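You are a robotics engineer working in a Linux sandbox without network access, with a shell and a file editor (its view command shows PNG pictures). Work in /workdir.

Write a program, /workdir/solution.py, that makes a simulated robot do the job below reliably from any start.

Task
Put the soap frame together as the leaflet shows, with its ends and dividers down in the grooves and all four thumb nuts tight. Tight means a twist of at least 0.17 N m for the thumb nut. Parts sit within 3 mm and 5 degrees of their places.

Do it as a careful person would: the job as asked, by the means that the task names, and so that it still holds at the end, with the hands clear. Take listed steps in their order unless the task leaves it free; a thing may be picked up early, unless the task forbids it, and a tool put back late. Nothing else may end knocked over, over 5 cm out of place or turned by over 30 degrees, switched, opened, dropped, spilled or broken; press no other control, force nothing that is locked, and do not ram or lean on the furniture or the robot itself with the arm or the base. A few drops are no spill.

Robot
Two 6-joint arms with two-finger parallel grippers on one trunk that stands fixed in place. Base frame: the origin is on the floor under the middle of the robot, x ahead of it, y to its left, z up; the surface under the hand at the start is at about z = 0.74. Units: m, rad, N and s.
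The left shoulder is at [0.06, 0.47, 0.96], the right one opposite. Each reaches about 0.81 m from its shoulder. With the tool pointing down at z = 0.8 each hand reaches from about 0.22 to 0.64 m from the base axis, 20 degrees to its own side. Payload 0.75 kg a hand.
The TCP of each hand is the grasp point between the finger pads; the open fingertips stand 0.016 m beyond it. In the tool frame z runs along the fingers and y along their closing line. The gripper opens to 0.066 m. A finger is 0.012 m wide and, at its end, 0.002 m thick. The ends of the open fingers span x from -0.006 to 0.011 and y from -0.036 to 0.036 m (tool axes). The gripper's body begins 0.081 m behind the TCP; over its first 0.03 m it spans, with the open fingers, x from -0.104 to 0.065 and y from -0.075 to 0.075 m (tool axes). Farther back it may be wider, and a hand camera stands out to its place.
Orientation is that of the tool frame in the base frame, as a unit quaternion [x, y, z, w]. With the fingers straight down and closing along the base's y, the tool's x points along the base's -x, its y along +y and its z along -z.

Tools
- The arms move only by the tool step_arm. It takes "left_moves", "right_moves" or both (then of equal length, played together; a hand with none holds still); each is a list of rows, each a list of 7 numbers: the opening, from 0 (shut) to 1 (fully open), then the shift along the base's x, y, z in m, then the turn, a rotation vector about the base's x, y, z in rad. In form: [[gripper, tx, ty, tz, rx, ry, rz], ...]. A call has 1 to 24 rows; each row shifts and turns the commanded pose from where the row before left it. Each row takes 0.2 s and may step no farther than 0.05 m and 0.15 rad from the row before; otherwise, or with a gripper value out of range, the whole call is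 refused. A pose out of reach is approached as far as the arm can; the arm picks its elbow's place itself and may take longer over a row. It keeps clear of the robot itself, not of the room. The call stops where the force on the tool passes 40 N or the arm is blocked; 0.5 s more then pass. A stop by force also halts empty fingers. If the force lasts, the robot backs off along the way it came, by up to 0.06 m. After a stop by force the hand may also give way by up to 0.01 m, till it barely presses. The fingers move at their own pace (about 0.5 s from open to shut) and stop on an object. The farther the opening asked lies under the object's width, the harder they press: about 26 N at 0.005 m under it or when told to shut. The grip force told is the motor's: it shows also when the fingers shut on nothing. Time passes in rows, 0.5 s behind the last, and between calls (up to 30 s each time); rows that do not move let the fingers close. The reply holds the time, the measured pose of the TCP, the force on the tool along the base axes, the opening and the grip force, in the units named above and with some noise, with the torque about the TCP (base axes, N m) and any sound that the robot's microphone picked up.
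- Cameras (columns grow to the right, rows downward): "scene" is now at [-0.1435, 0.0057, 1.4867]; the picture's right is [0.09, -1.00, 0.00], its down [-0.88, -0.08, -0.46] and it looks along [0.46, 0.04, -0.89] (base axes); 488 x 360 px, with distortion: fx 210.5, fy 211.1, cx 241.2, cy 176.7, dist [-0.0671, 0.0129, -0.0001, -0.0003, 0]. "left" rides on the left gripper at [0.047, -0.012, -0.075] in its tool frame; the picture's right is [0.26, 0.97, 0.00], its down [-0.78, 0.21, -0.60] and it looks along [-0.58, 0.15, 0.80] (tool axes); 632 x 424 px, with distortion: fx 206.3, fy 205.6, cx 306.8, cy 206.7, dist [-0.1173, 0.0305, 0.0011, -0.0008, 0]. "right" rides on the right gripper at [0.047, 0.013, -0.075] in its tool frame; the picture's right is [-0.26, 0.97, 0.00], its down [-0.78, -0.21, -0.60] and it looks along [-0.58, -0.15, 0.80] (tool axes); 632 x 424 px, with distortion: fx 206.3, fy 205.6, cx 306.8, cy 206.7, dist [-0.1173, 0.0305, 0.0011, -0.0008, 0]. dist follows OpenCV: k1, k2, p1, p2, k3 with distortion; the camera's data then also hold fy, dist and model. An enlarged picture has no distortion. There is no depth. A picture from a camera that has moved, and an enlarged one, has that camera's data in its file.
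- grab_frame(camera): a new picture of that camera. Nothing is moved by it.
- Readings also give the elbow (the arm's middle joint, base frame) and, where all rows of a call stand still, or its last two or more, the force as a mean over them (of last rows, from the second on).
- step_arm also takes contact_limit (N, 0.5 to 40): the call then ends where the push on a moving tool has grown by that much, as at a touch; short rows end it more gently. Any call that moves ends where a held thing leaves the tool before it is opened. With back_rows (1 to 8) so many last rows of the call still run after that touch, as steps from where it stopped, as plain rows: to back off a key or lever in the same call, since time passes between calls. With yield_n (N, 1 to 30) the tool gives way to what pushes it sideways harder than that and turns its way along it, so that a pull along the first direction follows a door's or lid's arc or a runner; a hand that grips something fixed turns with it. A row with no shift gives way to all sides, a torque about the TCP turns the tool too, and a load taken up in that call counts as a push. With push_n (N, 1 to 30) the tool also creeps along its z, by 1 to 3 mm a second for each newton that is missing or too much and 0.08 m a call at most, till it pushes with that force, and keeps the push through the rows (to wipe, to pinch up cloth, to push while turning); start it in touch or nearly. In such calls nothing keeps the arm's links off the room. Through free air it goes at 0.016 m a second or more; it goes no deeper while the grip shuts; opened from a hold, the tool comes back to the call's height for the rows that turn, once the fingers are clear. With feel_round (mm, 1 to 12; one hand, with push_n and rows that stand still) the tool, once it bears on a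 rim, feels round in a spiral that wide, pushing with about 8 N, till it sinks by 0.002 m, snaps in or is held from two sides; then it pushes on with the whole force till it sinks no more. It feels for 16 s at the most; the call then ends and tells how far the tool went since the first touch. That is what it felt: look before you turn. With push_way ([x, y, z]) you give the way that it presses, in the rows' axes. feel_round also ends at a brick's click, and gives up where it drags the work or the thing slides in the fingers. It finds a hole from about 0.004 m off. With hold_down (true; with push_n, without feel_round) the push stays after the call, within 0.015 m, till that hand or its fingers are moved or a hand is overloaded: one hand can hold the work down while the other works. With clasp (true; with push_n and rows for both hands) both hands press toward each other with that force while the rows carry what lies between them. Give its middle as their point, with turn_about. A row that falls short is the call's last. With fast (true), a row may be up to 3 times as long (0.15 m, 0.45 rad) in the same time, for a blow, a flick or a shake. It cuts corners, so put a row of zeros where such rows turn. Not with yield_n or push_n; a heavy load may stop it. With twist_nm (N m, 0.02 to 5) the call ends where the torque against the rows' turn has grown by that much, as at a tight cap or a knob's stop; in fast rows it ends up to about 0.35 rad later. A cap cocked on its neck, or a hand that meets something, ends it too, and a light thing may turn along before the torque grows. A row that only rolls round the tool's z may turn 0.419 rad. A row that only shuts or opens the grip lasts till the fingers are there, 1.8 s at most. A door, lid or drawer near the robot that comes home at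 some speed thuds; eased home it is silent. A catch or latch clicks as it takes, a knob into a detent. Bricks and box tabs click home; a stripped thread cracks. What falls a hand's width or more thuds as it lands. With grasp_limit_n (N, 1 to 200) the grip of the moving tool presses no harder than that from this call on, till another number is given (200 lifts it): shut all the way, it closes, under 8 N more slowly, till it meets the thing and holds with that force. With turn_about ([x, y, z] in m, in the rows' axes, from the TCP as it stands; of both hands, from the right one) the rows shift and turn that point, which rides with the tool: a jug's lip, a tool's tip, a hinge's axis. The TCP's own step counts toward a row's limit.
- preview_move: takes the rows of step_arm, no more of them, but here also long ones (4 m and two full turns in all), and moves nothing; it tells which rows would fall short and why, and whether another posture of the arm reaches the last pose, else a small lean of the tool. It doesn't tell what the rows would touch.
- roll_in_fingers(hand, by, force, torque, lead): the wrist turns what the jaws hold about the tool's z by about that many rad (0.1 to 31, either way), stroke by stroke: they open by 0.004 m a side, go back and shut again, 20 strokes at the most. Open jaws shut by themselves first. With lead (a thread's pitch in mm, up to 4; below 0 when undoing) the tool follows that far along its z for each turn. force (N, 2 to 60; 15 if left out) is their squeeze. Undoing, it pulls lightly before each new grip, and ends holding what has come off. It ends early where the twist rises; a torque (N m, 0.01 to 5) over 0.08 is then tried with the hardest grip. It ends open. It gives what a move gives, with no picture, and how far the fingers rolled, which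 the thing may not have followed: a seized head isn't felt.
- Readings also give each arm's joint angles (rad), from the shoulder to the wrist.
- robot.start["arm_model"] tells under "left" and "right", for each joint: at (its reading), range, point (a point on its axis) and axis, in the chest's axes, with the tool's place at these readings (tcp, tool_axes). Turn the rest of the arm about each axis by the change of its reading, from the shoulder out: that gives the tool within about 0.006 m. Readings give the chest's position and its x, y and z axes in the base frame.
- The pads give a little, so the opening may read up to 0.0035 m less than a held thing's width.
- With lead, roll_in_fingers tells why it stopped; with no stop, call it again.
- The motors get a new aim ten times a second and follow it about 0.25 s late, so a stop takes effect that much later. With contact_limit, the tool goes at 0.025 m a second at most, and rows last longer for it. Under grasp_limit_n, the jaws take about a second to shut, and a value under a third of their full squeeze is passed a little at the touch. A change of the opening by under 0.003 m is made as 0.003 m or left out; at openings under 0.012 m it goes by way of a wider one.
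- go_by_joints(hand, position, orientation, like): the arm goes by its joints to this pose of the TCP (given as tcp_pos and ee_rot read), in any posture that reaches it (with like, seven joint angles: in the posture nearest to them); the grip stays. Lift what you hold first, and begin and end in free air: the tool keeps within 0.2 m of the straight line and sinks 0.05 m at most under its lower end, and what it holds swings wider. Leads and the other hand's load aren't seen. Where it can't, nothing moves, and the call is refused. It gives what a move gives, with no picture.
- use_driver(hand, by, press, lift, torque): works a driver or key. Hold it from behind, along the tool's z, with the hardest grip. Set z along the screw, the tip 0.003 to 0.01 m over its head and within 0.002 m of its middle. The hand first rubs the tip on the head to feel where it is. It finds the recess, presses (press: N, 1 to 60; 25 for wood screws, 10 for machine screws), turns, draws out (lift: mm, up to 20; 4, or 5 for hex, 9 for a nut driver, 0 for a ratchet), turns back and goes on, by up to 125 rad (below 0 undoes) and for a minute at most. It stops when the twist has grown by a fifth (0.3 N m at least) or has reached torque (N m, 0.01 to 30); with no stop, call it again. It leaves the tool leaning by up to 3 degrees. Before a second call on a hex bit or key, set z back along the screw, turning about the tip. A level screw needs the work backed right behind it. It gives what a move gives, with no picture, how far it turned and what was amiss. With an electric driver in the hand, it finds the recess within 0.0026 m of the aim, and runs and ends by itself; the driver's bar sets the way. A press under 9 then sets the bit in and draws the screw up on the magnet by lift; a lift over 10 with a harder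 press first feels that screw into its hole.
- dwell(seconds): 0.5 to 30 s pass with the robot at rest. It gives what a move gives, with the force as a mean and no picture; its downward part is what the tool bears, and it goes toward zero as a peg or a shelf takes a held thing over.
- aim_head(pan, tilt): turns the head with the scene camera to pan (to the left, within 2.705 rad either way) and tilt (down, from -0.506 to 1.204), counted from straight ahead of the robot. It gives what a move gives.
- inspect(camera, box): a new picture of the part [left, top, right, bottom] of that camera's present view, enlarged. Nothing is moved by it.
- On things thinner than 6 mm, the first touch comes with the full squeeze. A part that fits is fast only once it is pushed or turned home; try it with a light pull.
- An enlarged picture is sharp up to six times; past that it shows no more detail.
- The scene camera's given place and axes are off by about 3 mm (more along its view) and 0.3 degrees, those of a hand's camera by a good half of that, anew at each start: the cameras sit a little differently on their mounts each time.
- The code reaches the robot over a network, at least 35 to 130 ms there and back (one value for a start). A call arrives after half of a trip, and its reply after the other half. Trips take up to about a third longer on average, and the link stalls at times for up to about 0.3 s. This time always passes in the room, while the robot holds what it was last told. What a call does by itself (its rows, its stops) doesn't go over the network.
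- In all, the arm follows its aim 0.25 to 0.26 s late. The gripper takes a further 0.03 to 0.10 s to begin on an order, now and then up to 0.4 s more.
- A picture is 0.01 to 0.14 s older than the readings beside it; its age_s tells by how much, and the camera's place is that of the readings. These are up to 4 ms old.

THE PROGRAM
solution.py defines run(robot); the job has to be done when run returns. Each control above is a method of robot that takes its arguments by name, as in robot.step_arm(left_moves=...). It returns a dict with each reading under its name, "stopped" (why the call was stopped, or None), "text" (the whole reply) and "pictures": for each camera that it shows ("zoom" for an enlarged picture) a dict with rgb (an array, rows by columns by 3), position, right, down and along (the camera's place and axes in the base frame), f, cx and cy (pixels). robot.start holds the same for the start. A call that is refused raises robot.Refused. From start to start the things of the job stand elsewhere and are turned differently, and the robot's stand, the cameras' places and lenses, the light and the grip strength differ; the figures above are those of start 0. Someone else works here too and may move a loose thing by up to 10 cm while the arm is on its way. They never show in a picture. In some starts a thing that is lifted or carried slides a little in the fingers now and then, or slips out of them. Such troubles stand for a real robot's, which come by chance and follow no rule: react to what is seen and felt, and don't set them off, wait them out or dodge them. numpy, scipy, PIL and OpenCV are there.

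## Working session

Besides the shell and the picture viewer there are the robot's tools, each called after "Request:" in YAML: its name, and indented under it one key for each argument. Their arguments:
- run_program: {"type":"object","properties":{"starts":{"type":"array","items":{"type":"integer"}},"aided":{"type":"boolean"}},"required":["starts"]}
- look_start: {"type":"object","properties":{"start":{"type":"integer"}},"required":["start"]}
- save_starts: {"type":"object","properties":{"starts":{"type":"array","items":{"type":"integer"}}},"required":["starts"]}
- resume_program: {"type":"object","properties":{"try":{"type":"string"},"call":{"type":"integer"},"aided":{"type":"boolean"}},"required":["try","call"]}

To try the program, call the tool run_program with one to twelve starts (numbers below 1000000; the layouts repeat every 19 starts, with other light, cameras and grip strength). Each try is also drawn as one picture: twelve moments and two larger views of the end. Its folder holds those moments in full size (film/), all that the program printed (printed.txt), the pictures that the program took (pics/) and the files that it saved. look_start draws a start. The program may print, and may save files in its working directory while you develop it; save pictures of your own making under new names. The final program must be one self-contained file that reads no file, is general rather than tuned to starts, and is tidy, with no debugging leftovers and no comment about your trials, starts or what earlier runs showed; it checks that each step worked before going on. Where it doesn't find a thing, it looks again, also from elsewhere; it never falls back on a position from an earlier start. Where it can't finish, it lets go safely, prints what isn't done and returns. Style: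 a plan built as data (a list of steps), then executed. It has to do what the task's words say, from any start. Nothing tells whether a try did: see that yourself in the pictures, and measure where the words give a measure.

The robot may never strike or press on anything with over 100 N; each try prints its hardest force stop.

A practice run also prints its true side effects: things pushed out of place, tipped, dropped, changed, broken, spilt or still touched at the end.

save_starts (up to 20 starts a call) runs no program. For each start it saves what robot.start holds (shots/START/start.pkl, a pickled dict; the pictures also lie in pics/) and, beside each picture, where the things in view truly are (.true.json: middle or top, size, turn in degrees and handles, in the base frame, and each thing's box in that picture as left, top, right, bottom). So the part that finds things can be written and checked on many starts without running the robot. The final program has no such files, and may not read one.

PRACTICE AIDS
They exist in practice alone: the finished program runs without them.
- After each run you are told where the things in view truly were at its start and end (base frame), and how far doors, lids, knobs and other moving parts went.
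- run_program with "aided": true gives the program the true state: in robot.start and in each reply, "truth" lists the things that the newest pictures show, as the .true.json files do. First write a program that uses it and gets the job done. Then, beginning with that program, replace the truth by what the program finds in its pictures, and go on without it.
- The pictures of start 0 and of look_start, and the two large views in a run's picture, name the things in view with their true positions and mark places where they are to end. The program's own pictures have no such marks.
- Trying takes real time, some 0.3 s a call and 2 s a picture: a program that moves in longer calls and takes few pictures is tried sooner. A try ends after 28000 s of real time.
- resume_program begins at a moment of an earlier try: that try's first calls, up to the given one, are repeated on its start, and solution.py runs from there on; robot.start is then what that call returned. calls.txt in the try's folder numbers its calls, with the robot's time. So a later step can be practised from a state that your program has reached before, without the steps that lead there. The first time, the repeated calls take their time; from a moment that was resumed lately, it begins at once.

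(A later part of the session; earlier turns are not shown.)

Request:
run_program:
  starts: [1,15,5,10]
  aided: true

```text
start 1: the program ran to its end; ended at 1574 s after 1375 calls; force stops 0; side effects: none; picture: runs/020_start1/film.png
truly, at the start (base frame, m): studded frame base middle [0.479, 0.046, 0.795], turned 6.0 degrees; grooved side middle [0.367, 0.334, 0.779], turned -87.0 degrees; grooved side middle [0.53, 0.416, 0.779], turned -152.0 degrees; end board middle [0.413, -0.085, 0.779], turned -91.0 degrees; end board middle [0.412, -0.131, 0.779], turned -91.0 degrees; divider middle [0.411, -0.177, 0.779], turned -91.0 degrees; divider middle [0.41, -0.223, 0.779], turned -91.0 degrees; divider middle [0.409, -0.269, 0.779], turned -91.0 degrees; thumb nut middle [0.445, 0.187, 0.757], turned 144.0 degrees; thumb nut middle [0.548, -0.125, 0.757], turned 99.0 degrees; thumb nut middle [0.458, -0.336, 0.752], turned -1.0 degrees; thumb nut middle [0.643, -0.133, 0.757], turned -130.0 degrees; soap frame work board middle [0.496, 0.099, 0.751], turned -91.0 degrees
truly, at the end (base frame, m): studded frame base middle [0.436, 0.208, 0.795], turned 54.0 degrees; grooved side middle [0.472, 0.181, 0.799], turned 54.0 degrees; grooved side middle [0.4, 0.235, 0.799], turned -126.0 degrees; end board middle [0.492, 0.283, 0.799], turned 52.0 degrees; end board middle [0.382, 0.131, 0.799], turned -127.0 degrees; divider middle [0.437, 0.207, 0.799], turned -127.0 degrees; divider middle [0.409, 0.172, 0.799], turned -127.0 degrees; divider middle [0.463, 0.245, 0.799], turned 53.0 degrees; thumb nut middle [0.469, 0.329, 0.837], turned -2.0 degrees; thumb nut middle [0.403, 0.087, 0.837], turned 154.0 degrees; thumb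 nut middle [0.54, 0.277, 0.837], turned 102.0 degrees; thumb nut middle [0.332, 0.139, 0.837], turned -116.0 degrees
[]
real 2185 cpu 166

start 15: the program ran to its end; ended at 274 s after 291 calls; force stops 0; side effects: none; picture: runs/020_start15/film.png
truly, at the start (base frame, m): studded frame base middle [0.525, 0.108, 0.795], turned 88.0 degrees; grooved side middle [0.4, 0.397, 0.779], turned 103.0 degrees; grooved side middle [0.586, 0.412, 0.779], turned 11.0 degrees; end board middle [0.348, -0.097, 0.779], turned -90.0 degrees; end board middle [0.348, -0.143, 0.779], turned -90.0 degrees; divider middle [0.347, -0.189, 0.779], turned -90.0 degrees; divider middle [0.347, -0.235, 0.779], turned -90.0 degrees; divider middle [0.347, -0.281, 0.779], turned -90.0 degrees; thumb nut middle [0.324, 0.138, 0.757], turned -66.0 degrees; thumb nut middle [0.397, -0.043, 0.757], turned 13.0 degrees; thumb nut middle [0.529, -0.12, 0.757], turned -60.0 degrees; thumb nut middle [0.267, -0.28, 0.757], turned 109.0 degrees; soap frame work board middle [0.429, 0.088, 0.751], turned -90.0 degrees
truly, at the end (base frame, m): studded frame base middle [0.471, 0.222, 0.795], turned 54.0 degrees; grooved side middle [0.507, 0.195, 0.799], turned 54.0 degrees; grooved side middle [0.436, 0.248, 0.799], turned -126.0 degrees; end board middle [0.348, -0.097, 0.779], turned -90.0 degrees; end board middle [0.483, -0.283, 0.779], turned -135.0 degrees; divider middle [0.348, -0.189, 0.779], turned -90.0 degrees; divider middle [0.347, -0.235, 0.779], turned -90.0 degrees; divider middle [0.347, -0.281, 0.779], turned -90.0 degrees; thumb nut middle [0.324, 0.138, 0.757], turned -66.0 degrees; thumb nut middle [0.397, -0.043, 0.757], turned 13.0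 degrees; thumb nut middle [0.529, -0.12, 0.757], turned -60.0 degrees; thumb nut middle [0.267, -0.279, 0.757], turned 109.0 degrees
GAVE UP at 4 ('first end',)
['the first end is not in its seat', 'the second end is not in its seat', 'the first divider is not in its seat', 'the second divider is not in its seat', 'the third divider is not in its seat', 'the first nut is not in its seat', 'the second nut is not in its seat', 'the third nut is not in its seat', 'the fourth nut is not in its seat']
real 449 cpu 48

start 5: the program ran to its end; ended at 587 s after 559 calls; force stops 0; side effects: none; picture: runs/020_start5/film.png
truly, at the start (base frame, m): studded frame base middle [0.428, 0.033, 0.795], turned -90.0 degrees; grooved side middle [0.41, 0.381, 0.779], turned 140.0 degrees; grooved side middle [0.543, 0.283, 0.779], turned -90.0 degrees; end board middle [0.348, -0.152, 0.779], turned -90.0 degrees; end board middle [0.349, -0.198, 0.779], turned -90.0 degrees; divider middle [0.349, -0.244, 0.779], turned -90.0 degrees; divider middle [0.349, -0.29, 0.779], turned -90.0 degrees; divider middle [0.349, -0.336, 0.779], turned -90.0 degrees; thumb nut middle [0.564, -0.055, 0.757], turned 159.0 degrees; thumb nut middle [0.324, -0.365, 0.757], turned -95.0 degrees; thumb nut middle [0.28, -0.396, 0.751], turned -152.0 degrees; thumb nut middle [0.527, -0.367, 0.757], turned -5.0 degrees; soap frame work board middle [0.428, 0.033, 0.751], turned -90.0 degrees; soap frame leaflet middle [0.732, 0.162, 0.873], turned -95.0 degrees
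truly, at the end (base frame, m): studded frame base middle [0.47, -0.063, 0.795], turned -91.0 degrees; grooved side middle [0.427, -0.063, 0.799], turned -91.0 degrees; grooved side middle [0.514, -0.063, 0.799], turned 89.0 degrees; end board middle [0.468, -0.157, 0.799], turned -90.0 degrees; end board middle [0.472, 0.031, 0.799], turned 90.0 degrees; divider middle [0.349, -0.244, 0.779], turned -90.0 degrees; divider middle [0.333, 0.064, 0.751], turned 147.0 degrees; divider middle [0.349, -0.336, 0.779], turned -90.0 degrees; thumb nut middle [0.324, -0.365, 0.757], turned -95.0 degrees; thumb nut middle [0.28, -0.396, 0.751], turned -150.0 degrees; thumb nut middle [0.527, -0.367, 0.757], turned -5.0 degrees
GAVE UP at 6 ('first divider',)
['the first divider is not in its seat', 'the second divider is not in its seat', 'the third divider is not in its seat', 'the first nut is not in its seat', 'the second nut is not in its seat', 'the third nut is not in its seat', 'the fourth nut is not in its seat']
real 929 cpu 100

start 10: the program ran to its end; ended at 1155 s after 1116 calls; force stops 0; side effects: none; picture: runs/020_start10/film.png
truly, at the start (base frame, m): studded frame base middle [0.384, 0.208, 0.795], turned -90.0 degrees; grooved side middle [0.237, 0.313, 0.779], turned -96.0 degrees; grooved side middle [0.522, 0.507, 0.779], turned 17.0 degrees; end board middle [0.304, 0.023, 0.779], turned -90.0 degrees; end board middle [0.305, -0.023, 0.779], turned -90.0 degrees; divider middle [0.305, -0.069, 0.779], turned -90.0 degrees; divider middle [0.305, -0.115, 0.779], turned -90.0 degrees; divider middle [0.305, -0.161, 0.779], turned -90.0 degrees; thumb nut middle [0.554, -0.071, 0.757], turned 73.0 degrees; thumb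 nut middle [0.505, -0.221, 0.75], turned -154.0 degrees; thumb nut middle [0.482, 0.128, 0.757], turned -24.0 degrees; thumb nut middle [0.512, 0.069, 0.757], turned -64.0 degrees; soap frame work board middle [0.384, 0.208, 0.751], turned -90.0 degrees; soap frame leaflet middle [0.709, 0.085, 0.873], turned -86.0 degrees
truly, at the end (base frame, m): studded frame base middle [0.378, 0.208, 0.795], turned -91.0 degrees; grooved side middle [0.423, 0.207, 0.799], turned 89.0 degrees; grooved side middle [0.334, 0.209, 0.799], turned -92.0 degrees; end board middle [0.381, 0.302, 0.799], turned -92.0 degrees; end board middle [0.377, 0.114, 0.799], turned -91.0 degrees; divider middle [0.381, 0.254, 0.799], turned 88.0 degrees; divider middle [0.378, 0.162, 0.799], turned 88.0 degrees; divider middle [0.379, 0.209, 0.799], turned 88.0 degrees; thumb nut middle [0.332, 0.092, 0.837], turned 110.0 degrees; thumb nut middle [0.42, 0.09, 0.837], turned 177.0 degrees; thumb nut middle [0.337, 0.326, 0.837], turned -126.0 degrees; thumb nut middle [0.425, 0.324, 0.837], turned 68.0 degrees
[]
real 1706 cpu 124
```

```bash
cd /workdir && python3 dev/sum.py 020 30 | cut -c1-260; wc -l src/*.py
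```

```text
020_start1 1s:pic3 2s:phhic5 3:move_asidep_S 4e:phi 5e:phi 6d:phi 7d:phi 8d:pShi 9n:pic1 10T:s8/0.28 11n:pi 12T:s8/0.33 13n:p_ppi 14T:s8/0.32 15n:pic3 16T:s8/0.31 17:
     567 place third divider: no divider is found that an arm can bring to its seat
     1015 place third nut: the nut is not seen where it was thought to be
020_start5 1s:pic3 2s:pi 3: 4e:phi 5e:pic1 6d:phiphhhiii_c2
     324 place first divider: the divider is not down in its seat
     357 place first divider: the divider is not seen in the right fingers
     369 place first divider: the left hand has no free way
     434 place first divider: the divider sticks on its way down
     480 place first divider: the divider sticks on its way down
     543 place first divider: the divider sticks on its way down
020_start10 1s:pi 2s:pi 3: 4e:pi 5e:pi 6d:pi 7d:phi 8d:phi 9n:pi 10T:s7/0.26 11n:pic1 12T:s8/0.27 13n:pi 14T:s8/0.33 15n:pic5 16T:s7/0.28 17:
020_start15 1s:pic1 2s:pic4 3:S 4e:pS_
     238 place first end: no end is found that an arm can bring to its seat
     249 place first end: no end is found that an arm can bring to its seat
     257 place first end: no end is found that an arm can bring to its seat
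     265 place first end: no end is found that an arm can bring to its seat
     273 place first end: no end is found that an arm can bring to its seat
     281 place first end: no end is found that an arm can bring to its seat
   107 src/a_geom.py
   279 src/b_kit.py
   222 src/c_vision.py
   104 src/d_find.py
   273 src/e_arm.py
    48 src/f_link.py
   149 src/g_scene.py
   292 src/h_routes.py
   191 src/i_bench.py
   160 src/j_fitter.py
    73 src/k_nuts.py
   147 src/y_plan.py
     7 src/z_run.py
  2052 total
```

```bash
cd /workdir && cat src/y_plan.py src/j_fitter.py src/i_bench.py
```

```text
# ---------------------------------------------------------------- the job

class Job(Tightener):
    """The steps of the plan.  Each does only what is still due, so it can be taken again."""

    def find_kit(self):
        self.survey()
        self.search_by_hand()
        if self.scene.base in self.scene.lost:
            raise Setback("the base is not to be seen")

    def bring_within_reach(self, seats=None, spare=0.022, wanted=()):
        """Unless the hands can turn the nuts at these seats, slides the frame to where they can,
        and if possible all nuts still due."""
        due = [seat for seat in self.scene.seats.values() if seat.kind == "nut" and not seat.tight]
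        seats = due if seats is None else seats
        for _ in range(4):
            siting = Siting(self.hands, self.scene, wanted)
            if siting.serves(self.scene.base.pose, seats, spare):
                return
            choice = siting.next_action(due, spare + 0.015)
            if choice is NO_WAY:
                choice = siting.next_action(seats, spare + 0.005)
            if choice is NO_WAY:
                return
            self.carry_out(choice)

    def make_room(self, hand, part, turn, grasp):
        """Slides the frame out of the way of a hand that is to pick up a part."""
        self.bring_within_reach([], wanted=[open_gripper(part.kind, part.pose @ turn, grasp)])
        if not any(other.held for other in self.hands):
            self.carry_out(Router(self.hands, self.scene, self.seat).fetching([part]))

    def move_aside(self, nut, reserved):
        pick = cheapest(Router(self.hands, self.scene, self.scene.seats["first nut"]).picks([nut]))
        self.carry_out(pick)
        self.carry_out(free_place(pick.arguments[0], self.scene, reserved))

    def place(self, name):
        seat = self.seat = self.scene.seats[name]
        for _ in range(8):
            if seat.part:
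                return
            holder = next((hand for hand in self.hands if hand.held), None)
            if self.scene.base in self.scene.lost or not (holder or self.scene.loose(seat.kind)):
                self.find_kit()
            fallen_in = [part for part in self.scene.loose(seat.kind) if seat.bears(part)]
            if holder and (fallen_in or holder.held.kind != seat.kind):
                self.carry_out(free_place(holder, self.scene))
            elif fallen_in:
                hand = min(self.hands, key=lambda h: norm(seat.place - h.chain.shoulder))
                self.hover(hand, seat.place + Z * (fallen_in[0].shape.high[2] + 0.06))
                self.confirm(hand, seat, fallen_in[0])
            elif (choice := Router(self.hands, self.scene, seat).next_action()).cost < np.inf:
                self.carry_out(choice)
            else:
                self.bring_within_reach(spare=0.04)
                break
        raise Setback(f"no {seat.kind} is found that an arm can bring to its seat")

    def screw_down(self, name):
        seat = self.scene.seats[name]
        if not seat.tight:
            self.place(name)
            self.bring_within_reach([seat], 0.012)
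            self.tighten(seat)

    def undone(self):
        return [f"the {name} is not {'tight' if seat.part else 'in its seat'}" for name, seat in self.scene.seats.items()
                if not (seat.tight if seat.kind == "nut" else seat.part)]

    def free_hands(self):
        """Notes what has slipped out of the fingers, lets go of the frame and backs off."""
        for hand in self.hands:
            if hand.held and hand.width < max(span(hand.held.kind, hand.grasp) - 0.004, 0.0012):
                self.scene.lose(hand.held)
                hand.drop()
            if not hand.held and hand.opening == 0:
                hand.grip(min(hand.width + 0.022, FULL_OPENING))
        for hand in sorted(self.hands, key=lambda h: bool(h.held)):
            if norm(self.hands[0].place - self.hands[1].place) < 0.15:
                hand.move(self.raised(hand, hand.pose @ pose(-Z * 0.06), 0))
            elif hand.place[2] < 0.93:
                self.rise(hand, 0.09)

    def recover(self):
        self.free_hands()
        self.survey()

    def stand_clear(self):
        """Puts down whatever is still held, and takes the hands away."""
        self.free_hands()
        for hand in self.hands:
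            if hand.held:
                self.carry_out(free_place(hand, self.scene))
        self.park(*self.hands)


SEATS = {
    "first side": ("side", 0, -STUD_Y, 0),
    "second side": ("side", 0, STUD_Y, 180),
    "first end": ("end", GROOVES["end"][0], 0, 90),
    "second end": ("end", GROOVES["end"][1], 0, 90),
    "first divider": ("divider", GROOVES["divider"][0], 0, 90),
    "second divider": ("divider", GROOVES["divider"][1], 0, 90),
    "third divider": ("divider", GROOVES["divider"][2], 0, 90),
    "first nut": ("nut", -STUD_X, -STUD_Y, 0),
    "second nut": ("nut", STUD_X, STUD_Y, 0),
    "third nut": ("nut", -STUD_X, STUD_Y, 0),
    "fourth nut": ("nut", STUD_X, -STUD_Y, 0),
}
PLAN = [
    (Job.find_kit,),
    (Job.place, "first side"),
    (Job.place, "second side"),
    (Job.bring_within_reach,),
    (Job.place, "first end"),
    (Job.place, "second end"),
    (Job.place, "first divider"),
    (Job.place, "second divider"),
    (Job.place, "third divider"),
    (Job.place, "first nut"),
    (Job.screw_down, "first nut"),
    (Job.place, "second nut"),
    (Job.screw_down, "second nut"),
    (Job.place, "third nut"),
    (Job.screw_down, "third nut"),
    (Job.place, "fourth nut"),
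    (Job.screw_down, "fourth nut"),
    (Job.survey,),
]


def attempt(job, step, tries=6):
    action, *arguments = step
    for count in range(tries):
        try:
            if count:
                job.recover()
            action(job, *arguments)
            return True
        except Setback as setback:
            print(job.link.n, end=" ")  # DEV
            print(f"{action.__name__} {' '.join(arguments)}: {setback}")
    return False


# ---------------------------------------------------------------- putting parts in their seats

# How well a part is lined up before it is lowered, in the base's axes.
AIM = {"side": spread([0.3, 0.3, 1.5], [0.5, 0.5, 0.15]), "end": spread([0.3, 0.3, 1.5], [0.7, 0.7, 0.4]),
       "divider": spread([0.3, 0.3, 1.5], [0.7, 0.7, 0.4]), "nut": spread([0.35, 0.35, 1.5], [1.2, 1.2, 6])}
# How far a part that has entered its seat can be from where it should end.
RELEASED = {"side": spread([0.6, 0.6, 2], [0.3, 0.7, 0.25]), "end": spread([0.8, 0.4, 2], [0.1, 1, 0.4]),
            "divider": spread([0.8, 0.4, 2], [0.1, 1, 0.4]), "nut": spread([0.8, 0.8, 2], [1, 1, 0])}
HOVER = 0.004


class Fitter(Bench):
    """The handling of parts; Router chooses among these actions."""

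    def shut(self, hand, kind, grasp):
        hand.grip(0)
        hand.send([hand.aim])
        if not -0.0036 < hand.width - span(kind, grasp) < 0.004 or hand.width < 0.0012:
            width = hand.width
            hand.grip(opening_for(kind, grasp))
            raise Setback(f"the {hand.name} fingers shut to {width / MM:.1f} mm, which does not fit the {kind}")

    def seize(self, hand, part, grasp):
        """Closes in on a part, looking twice on the way, and shuts the fingers on it."""
        self.make_way(hand)
        hand.opening = opening_for(part.kind, grasp)
        for back in (0.08, 0.035):
            self.travel(hand, self.raised(hand, part.pose @ grasp @ pose(-Z * back), 0))
            if part.home is not None:
                self.look(hand, (), back / 0.06)
            elif part.kind != "nut" and abs(part.pose[2, :3]).max() > 0.9999:
                self.look(hand, (), back / 0.06, {part: sliding(part.pose, 2, 1)})
            else:
                amount = spread(2.5, [4, 4, 4 * (part.kind != "nut")])
                self.look(hand, self.close_up(hand, part), back / 0.06, {part: amount})
        hand.move(part.pose @ grasp, pace=0.008)
        hand.settle(part.pose @ grasp, spread([0.9, 0.9, 1.2], 1), PAD, tries=4)
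        self.shut(hand, part.kind, grasp)

    def pick(self, hand, part, turn, grasp):
        part.attach(None)
        part.pose = part.pose @ turn
        self.seize(hand, part, grasp)
        hand.take(part)
        self.rise(hand, 0.1)

    def slide_base(self, hand, side, grasp, goal):
        """Draws the frame over the board by one of its sides."""
        base = self.scene.base
        self.seize(hand, side, grasp)
        held = inv(hand.pose) @ base.pose
        hand.move(goal @ inv(held), pace=0.005, free=False)
        hand.move(shifted(hand.pose, -0.003 * (goal @ side.home)[:3, 1]), free=False)
        hand.relax()
        base.pose = level((*(hand.pose @ held)[:2, 3], BOARD_Z), yaw_of(hand.pose @ held))
        hand.grip(opening_for("side", grasp))
        self.rise(hand, 0.06)
        self.look(hand, self.close_up(hand, base), 1, {base: sliding(base.pose, 5, 3)})
        print(self.link.n, " slid, off by", show(offset(goal, base.pose)))  # DEV

    def hand_over(self, giver, taker, grasp, at):
        part = giver.held
        self.make_way(giver)
        self.travel(giver, at @ giver.grasp)
        self.look(giver, [self.head.zoom(carry(part.pose, part.shape.corners))])
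        taker.opening = opening_for(part.kind, grasp)
        for back in (0.07, 0.03):
            self.travel(taker, part.pose @ grasp @ pose(-Z * back))
            self.look(taker, (), back / 0.06, {giver: spread(1.5, 0.4), giver.pads: IN_FINGERS / 3})
        taker.move(part.pose @ grasp, pace=0.008)
        taker.settle(part.pose @ grasp, spread(1, 1), PAD, tries=4)
        self.shut(taker, part.kind, grasp)
        self.let_go(giver)
        taker.take(part)
        giver.move(giver.pose @ pose(-Z * 0.06))

    def set_down(self, hand, at):
        part = hand.held
        self.make_way(hand)
        self.travel(hand, shifted(at @ hand.grasp, Z * 0.03))
        self.look(hand, self.close_up(hand, part))
        hand.move(shifted(at @ hand.grasp, Z * 0.006), pace=0.008)
        hand.sink(part.place[2] - at[2, 3] + MM, inv(hand.grasp)[:3, 3])
        self.let_go(hand)
        part.pose = level((*part.place[:2], BOARD_Z), yaw_of(part.pose))
        hand.move(self.raised(hand, hand.pose @ pose(-Z * 0.05), 0), pace=0.012)

    def aim_over(self, hand, seat, turn, height):
        return seat.pose @ pose(Z * height) @ turn @ hand.grasp

    def look_at_seat(self, hand, seat, doubt):
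        self.look(hand, self.close_up(hand, hand.held), doubt)
        if seat.kind in GROOVES:
            seat.follow([b for b in self.scene.with_riders(self.scene.base) if b.kind == "side"])

    def insert(self, hand, seat, turn):
        part = hand.held
        self.make_way(hand)
        self.travel(hand, self.aim_over(hand, seat, turn, seat.gates[0] + 0.025))
        self.look_at_seat(hand, seat, 1)
        for gate in seat.gates:
            self.pass_gate(hand, seat, turn, gate)
        if part.kind != "nut":
            self.lower(hand, seat, turn)
        self.let_go(hand)
        self.rise(hand, 0.05)
        part.pose = seat.landing @ turn
        self.confirm(hand, seat, part)

    def confirm(self, hand, seat, part):
        self.look(hand, self.close_up(hand, part), 0.6, {part: RELEASED[part.kind]})
        print(self.link.n, " left at", show(offset(seat.pose @ seat.nearest_turn(part), part.pose)))  # DEV
        if not seat.bears(part):
            raise Setback(f"the {part.kind} is not down in its seat")
        seat.accept(part)

    def pass_gate(self, hand, seat, turn, gate):
        """Lines the part up just over a gate and sinks it past; where it catches, tries again."""
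        part = hand.held
        for attempt in range(8):
            hand.move(self.aim_over(hand, seat, turn, gate + HOVER), pace=0.008, free=gate == seat.gates[0])
            self.look_at_seat(hand, seat, 0.4)
            probe, foot = pose(rng.normal(size=3) * (1, 1, 0) * 0.1 * MM * attempt), inv(hand.grasp)[:3, 3]
            n = self.link.n  # DEV
            hand.settle(self.aim_over(hand, seat, probe @ turn, gate), AIM[part.kind], foot, hover=HOVER)
            before = show(offset(seat.pose @ turn, part.pose))  # DEV
            hand.sink(seat.heights(part).mean() - gate + 0.005, foot)
            print(self.link.n, " settled in", self.link.n - n - 1, before, "sunk", show(offset(seat.pose @ turn, part.pose)))  # DEV
            if seat.heights(part).mean() < gate - 0.002:
                self.look_at_seat(hand, seat, 0.6)
                print(self.link.n, " seen", show(offset(seat.pose @ turn, part.pose)))  # DEV
                if seat.heights(part).max() < gate - 0.0018 and seat.lines_up(part):
                    return
            print(self.link.n, " CAUGHT")  # DEV
            hand.sink(seat.heights(part).min() - gate - HOVER, foot)
        raise Setback(f"the {part.kind} does not enter its seat")

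    def lower(self, hand, seat, turn):
        """Slides a part down to the base.  A side is left at the outer end of its play, which
        makes room for the plates."""
        part, stalls = hand.held, 0
        while (height := seat.heights(part).mean()) > 0.0012:
            if stalls > 2:
                raise Setback(f"the {part.kind} sticks on its way down")
            outward = pose(-Y * 0.7 * MM * (part.kind == "side" and height < 0.03))
            aim = self.aim_over(hand, seat, outward @ turn, max(height - 0.016, 0.003) if height > 0.007 else -0.0015)
            hand.move(aim, pace=0.006, free=False)
            print(self.link.n, "  down", show(offset(seat.pose @ turn, part.pose)))  # DEV
            if seat.heights(part).mean() > max(height - 0.008, 0.7 * height) or not seat.lines_up(part):
                stalls += 1
                hand.relax()
                self.look_at_seat(hand, seat, 0.6)

    def carry_out(self, choice):
        if choice.cost == np.inf:
            raise Setback("the arms find no way to do it")
        self.dev_action(choice)  # DEV
        getattr(self, choice.action)(*choice.arguments)


# ---------------------------------------------------------------- looking and moving about

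IN_FINGERS = spread([2.5, 0.6, 2.5], [0.8, 3, 0.8])
PLAY = {"side": spread([0.6, 0.6, 0], [0, 0, 0.25]), "end": spread([0.8, 0.7, 0], [0.4, 0, 0.7]),
        "divider": spread([0.8, 0.7, 0], [0.7, 0, 0.7]), "nut": spread([0, 0, 4], 0)}
# The share of a part's edges that a good fit finds; a nut's knurl hides more of them.
CLEARLY = {"side": 0.8, "end": 0.8, "divider": 0.8, "nut": 0.62}


def surroundings(part):
    return carry(part.pose, part.shape.corners)[:, None] + 0.012 * np.vstack([np.eye(3), -np.eye(3)])


class Bench:
    """The robot at its table: it looks around and gets its hands from place to place."""

    def __init__(self, robot):
        self.link = Link(robot)
        self.hands = self.link.hands
        self.head = Eye(self.link, "scene", Body("camera", camera_pose(robot.start["pictures"]["scene"])))
        self.scene = Scene([body for hand in self.hands for body in (hand, *hand.limbs)])
        for hand in self.hands:
            tips = Body("fingertips", parent=hand)
            fit = Fit([hand.eye.lens], [tips], [tips], {hand.eye.camera: spread(2.2, 0.1)})
            if fit.share() < 0.7:
                fit.undo()

    def fit(self, views, loose, bodies=None, least=0.6):
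        """A fit that reaches out farther if it must; None, with nothing moved, if it fails."""
        for reach in (1, 2, 4):
            fit = Fit(views, bodies or self.scene.things(), self.scene.scenery(), {b: reach * s for b, s in loose.items()})
            self.last_fit = fit  # DEV
            if fit.share() > least + 0.15 / reach and fit.matches() > 12:
                return fit
            fit.undo()
        return None

    def find_in_fingers(self, hand, views, doubt):
        """Fits what the hand holds; if it is not near its last place, in every way it can have swung."""
        pads, last, best = hand.pads, hand.pads.local, None
        swings = [(0, doubt)] + [(swing * DEG, 2) for swing in sorted(range(-72, 73, 12), key=abs)] + [(0, 5)]
        for swing, reach in swings:
            pads.local = last @ pose(rotation=rot(Y * swing))
            fit = Fit(views, [hand.held], self.scene.scenery(), {pads: IN_FINGERS * (reach, 1, reach, 1, reach, 1)})
            self.last_fit = fit  # DEV
            verdict = Verdict(fit.share() ** 3 * fit.matches(), fit.share(), pads.local)
            if best is None or verdict.merit > 1.3 * best.merit:
                best = verdict
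            if best.share > CLEARLY[hand.held.kind]:
                break
        seen = best.share > CLEARLY[hand.held.kind] - 0.2
        pads.local = best.pose if seen else last
        return seen

    def look(self, hand, views=(), doubt=1.0, loose=None):
        """Finds where the hand, what it holds, the frame and the `loose` things truly are."""
        scene, views, loose = self.scene, [hand.eye.wide(), *views], dict(loose or {})
        from_head = [view for view in views if view.camera is self.head.camera]
        self.fit(from_head, {scene.base: loose.get(scene.base, sliding(scene.base.pose, 1.5, 0.4))}, scene.with_riders(scene.base))
        self.fit(views[:1], {hand: doubt * spread(3, 1.2)}, scene.things(*self.hands), least=0.45)
        if scene.base not in loose:
            self.fit(views, {scene.base: sliding(scene.base.pose, 1, 0.4)}, scene.with_riders(scene.base))
        for frame, amount in loose.items():
            riders = [b for b in scene.things() if b.rides_on(frame)]
            if not self.fit(views, {frame: amount}, riders, least=0.5):
                draw(self.last_fit, f"bad{self.link.n}.jpg")  # DEV
                if frame in scene.parts:
                    scene.lose(frame)
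                    scene.search(views)
                raise Setback(f"the {riders[0].kind} is not seen where it was thought to be")
        if hand.held and not self.find_in_fingers(hand, views, doubt):
            draw(self.last_fit, f"bad{self.link.n}.jpg")  # DEV
            raise Setback(f"the {hand.held.kind} is not seen in the {hand.name} fingers")
        settled = {scene.base: sliding(scene.base.pose, 0.5, 0.2), hand: spread(1.5, 0.5)}
        settled.update({part: PLAY[part.kind] for part in scene.things() if part.home is not None})
        settled.update({holder.pads: IN_FINGERS / 2 for holder in self.hands if holder.held})
        settled.update({frame: amount / 2 for frame, amount in loose.items()})
        fit = Fit(views, scene.things(), scene.scenery(), settled, wide=False)
        self.dev_look(hand, fit, loose)  # DEV
        for body in scene.things():
            if body.parent is None and fit.count(body) > 30 and fit.share(body) < 0.3:
                raise Setback(f"the {body.kind} is no longer seen where it was")
        if fit.share() < 0.55:
            raise Setback(f"the {hand.name} camera shows other things than expected")
        hand.learn_error()
        return fit

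    def close_up(self, hand, part):
        """Enlarged views of a part from the hand and from the head."""
        return [hand.eye.zoom(surroundings(part)), self.head.zoom(surroundings(part))]

    def raised(self, hand, tool, height, inward=0.0):
        """The tool pose lifted to this height at least, and drawn in as far as the arm needs."""
        toward = unit((hand.chain.shoulder - tool[:3, 3]) * (1, 1, 0))
        for pull in np.arange(inward, 0.2, 0.01):
            lifted = shifted(tool, Z * max(height - tool[2, 3], 0) + toward * pull)
            if hand.reaches(lifted):
                return lifted
        return shifted(tool, Z * max(height - tool[2, 3], 0))

    def room(self, hand, q, obstacles):
        tool = hand.pose_at(q)
        room = clearance(hand.shape, tool, obstacles)
        return clearance(hand.held.shape, tool @ inv(hand.grasp), obstacles, room) if hand.held else room

    def travel(self, hand, goal):
        """Swings the hand to the goal, by way of higher and nearer poses if things are in the way."""
        obstacles, ways = self.scene.scenery(hand, *hand.limbs), []
        enough = min(0.025, *(0.7 * self.room(hand, q, obstacles) for q in (hand.q, hand.joints_at(goal))))
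        for height, inward in ((0, 0), (0.95, 0), (1.02, 0), (0.97, 0.1), (1.08, 0.1)):
            stops = [self.raised(hand, at, height, inward) for at in (hand.pose, goal) if at[2, 3] < height or inward]
            legs = []
            for stop in (*stops, goal):
                legs.append(hand.swing(legs[-1][-1] if legs else hand.q, stop))
            ways.append((min(self.room(hand, q, obstacles) for leg in legs for q in leg), legs))
            if ways[-1][0] >= enough:
                break
        room, legs = max(ways, key=lambda way: way[0])
        if room < min(enough, 0.004):
            raise Setback(f"the {hand.name} hand has no free way")
        for leg in legs:
            hand.follow(leg)

    def park(self, *hands):
        for hand in hands:
            if norm(hand.place - hand.rest[:3, 3]) > 0.05:
                self.travel(hand, hand.rest)

    def make_way(self, hand):
        self.park(*(other for other in self.hands if other is not hand))

    def rise(self, hand, height):
        """Goes straight up, slowly at first."""
        hand.move(shifted(hand.pose, Z * 0.028), pace=0.008, free=False)
        hand.move(self.raised(hand, hand.pose, hand.place[2] + height - 0.028))

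    def let_go(self, hand, onto=None):
        opening = opening_for(hand.held.kind, hand.grasp)
        hand.relax()
        hand.drop(onto)
        hand.grip(opening)

    def table_views(self):
        """Enlarged views from the head that cover what the arms can reach."""
        tile = np.array(list(itertools.product((-0.14, 0.14), (-0.2, 0.2), [BOARD_Z])))
        return [self.head.zoom(tile + (x, y, 0)) for x in (0.3, 0.58) for y in (0.52, 0.13, -0.26)]

    def survey(self):
        """Gets the arms out of sight and finds everything on the table."""
        scene = self.scene
        self.park(*self.hands)
        for hand in self.hands:
            hand.restate()
        views = self.table_views()
        first = scene.board in scene.lost
        if first:
            scene.find_furniture(views)
        if scene.leaflet in scene.lost:
            behind = itertools.product((-0.36, 0.36), (0.2, 0.38), (0, 0.25))
            scene.find_leaflet([self.head.zoom(carry(scene.board.pose, list(behind)))])
        scene.update(views)
        if first:
            loose = {b: sliding(b.pose, 4, 1) for b in scene.things() if b.parent is None}
            Fit(views, scene.things(), scene.scenery(), {**loose, self.head.camera: spread(3, 0.3)}, wide=False)
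            self.find_hands()
        self.dev_survey(views)  # DEV

    def hover(self, hand, point):
        """Brings the hand upright to the point, or as near as it reaches."""
        self.make_way(hand)
        self.travel(hand, self.raised(hand, upright_over(hand, point), 0))

    def search_by_hand(self):
        """Looks for what is lost from over the table, where less is hidden than from the head."""
        for hand, (x, y) in itertools.product(self.hands, ((0.46, 0.15), (0.27, 0.2), (0.42, 0.45))):
            if self.scene.lost - {self.scene.leaflet}:
                self.hover(hand, (x, y * np.sign(hand.chain.shoulder[1]), 0.96))
                with contextlib.suppress(Setback):
                    self.look(hand, (), 2)
                self.scene.search([hand.eye.wide()])

    def find_hands(self):
        """Takes a first measure of each arm's error from the picture that it took at the start."""
        for hand in self.hands:
            hand.take_reading(self.link.robot.start)
            if self.fit([hand.eye.lens], {hand: spread(6, 3)}, least=0.45):
                hand.learn_error()
            print(hand.name, "error", show(hand.error), round(self.last_fit.share(), 2))  # DEV
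        self.link.call("dwell", seconds=0.5)
```

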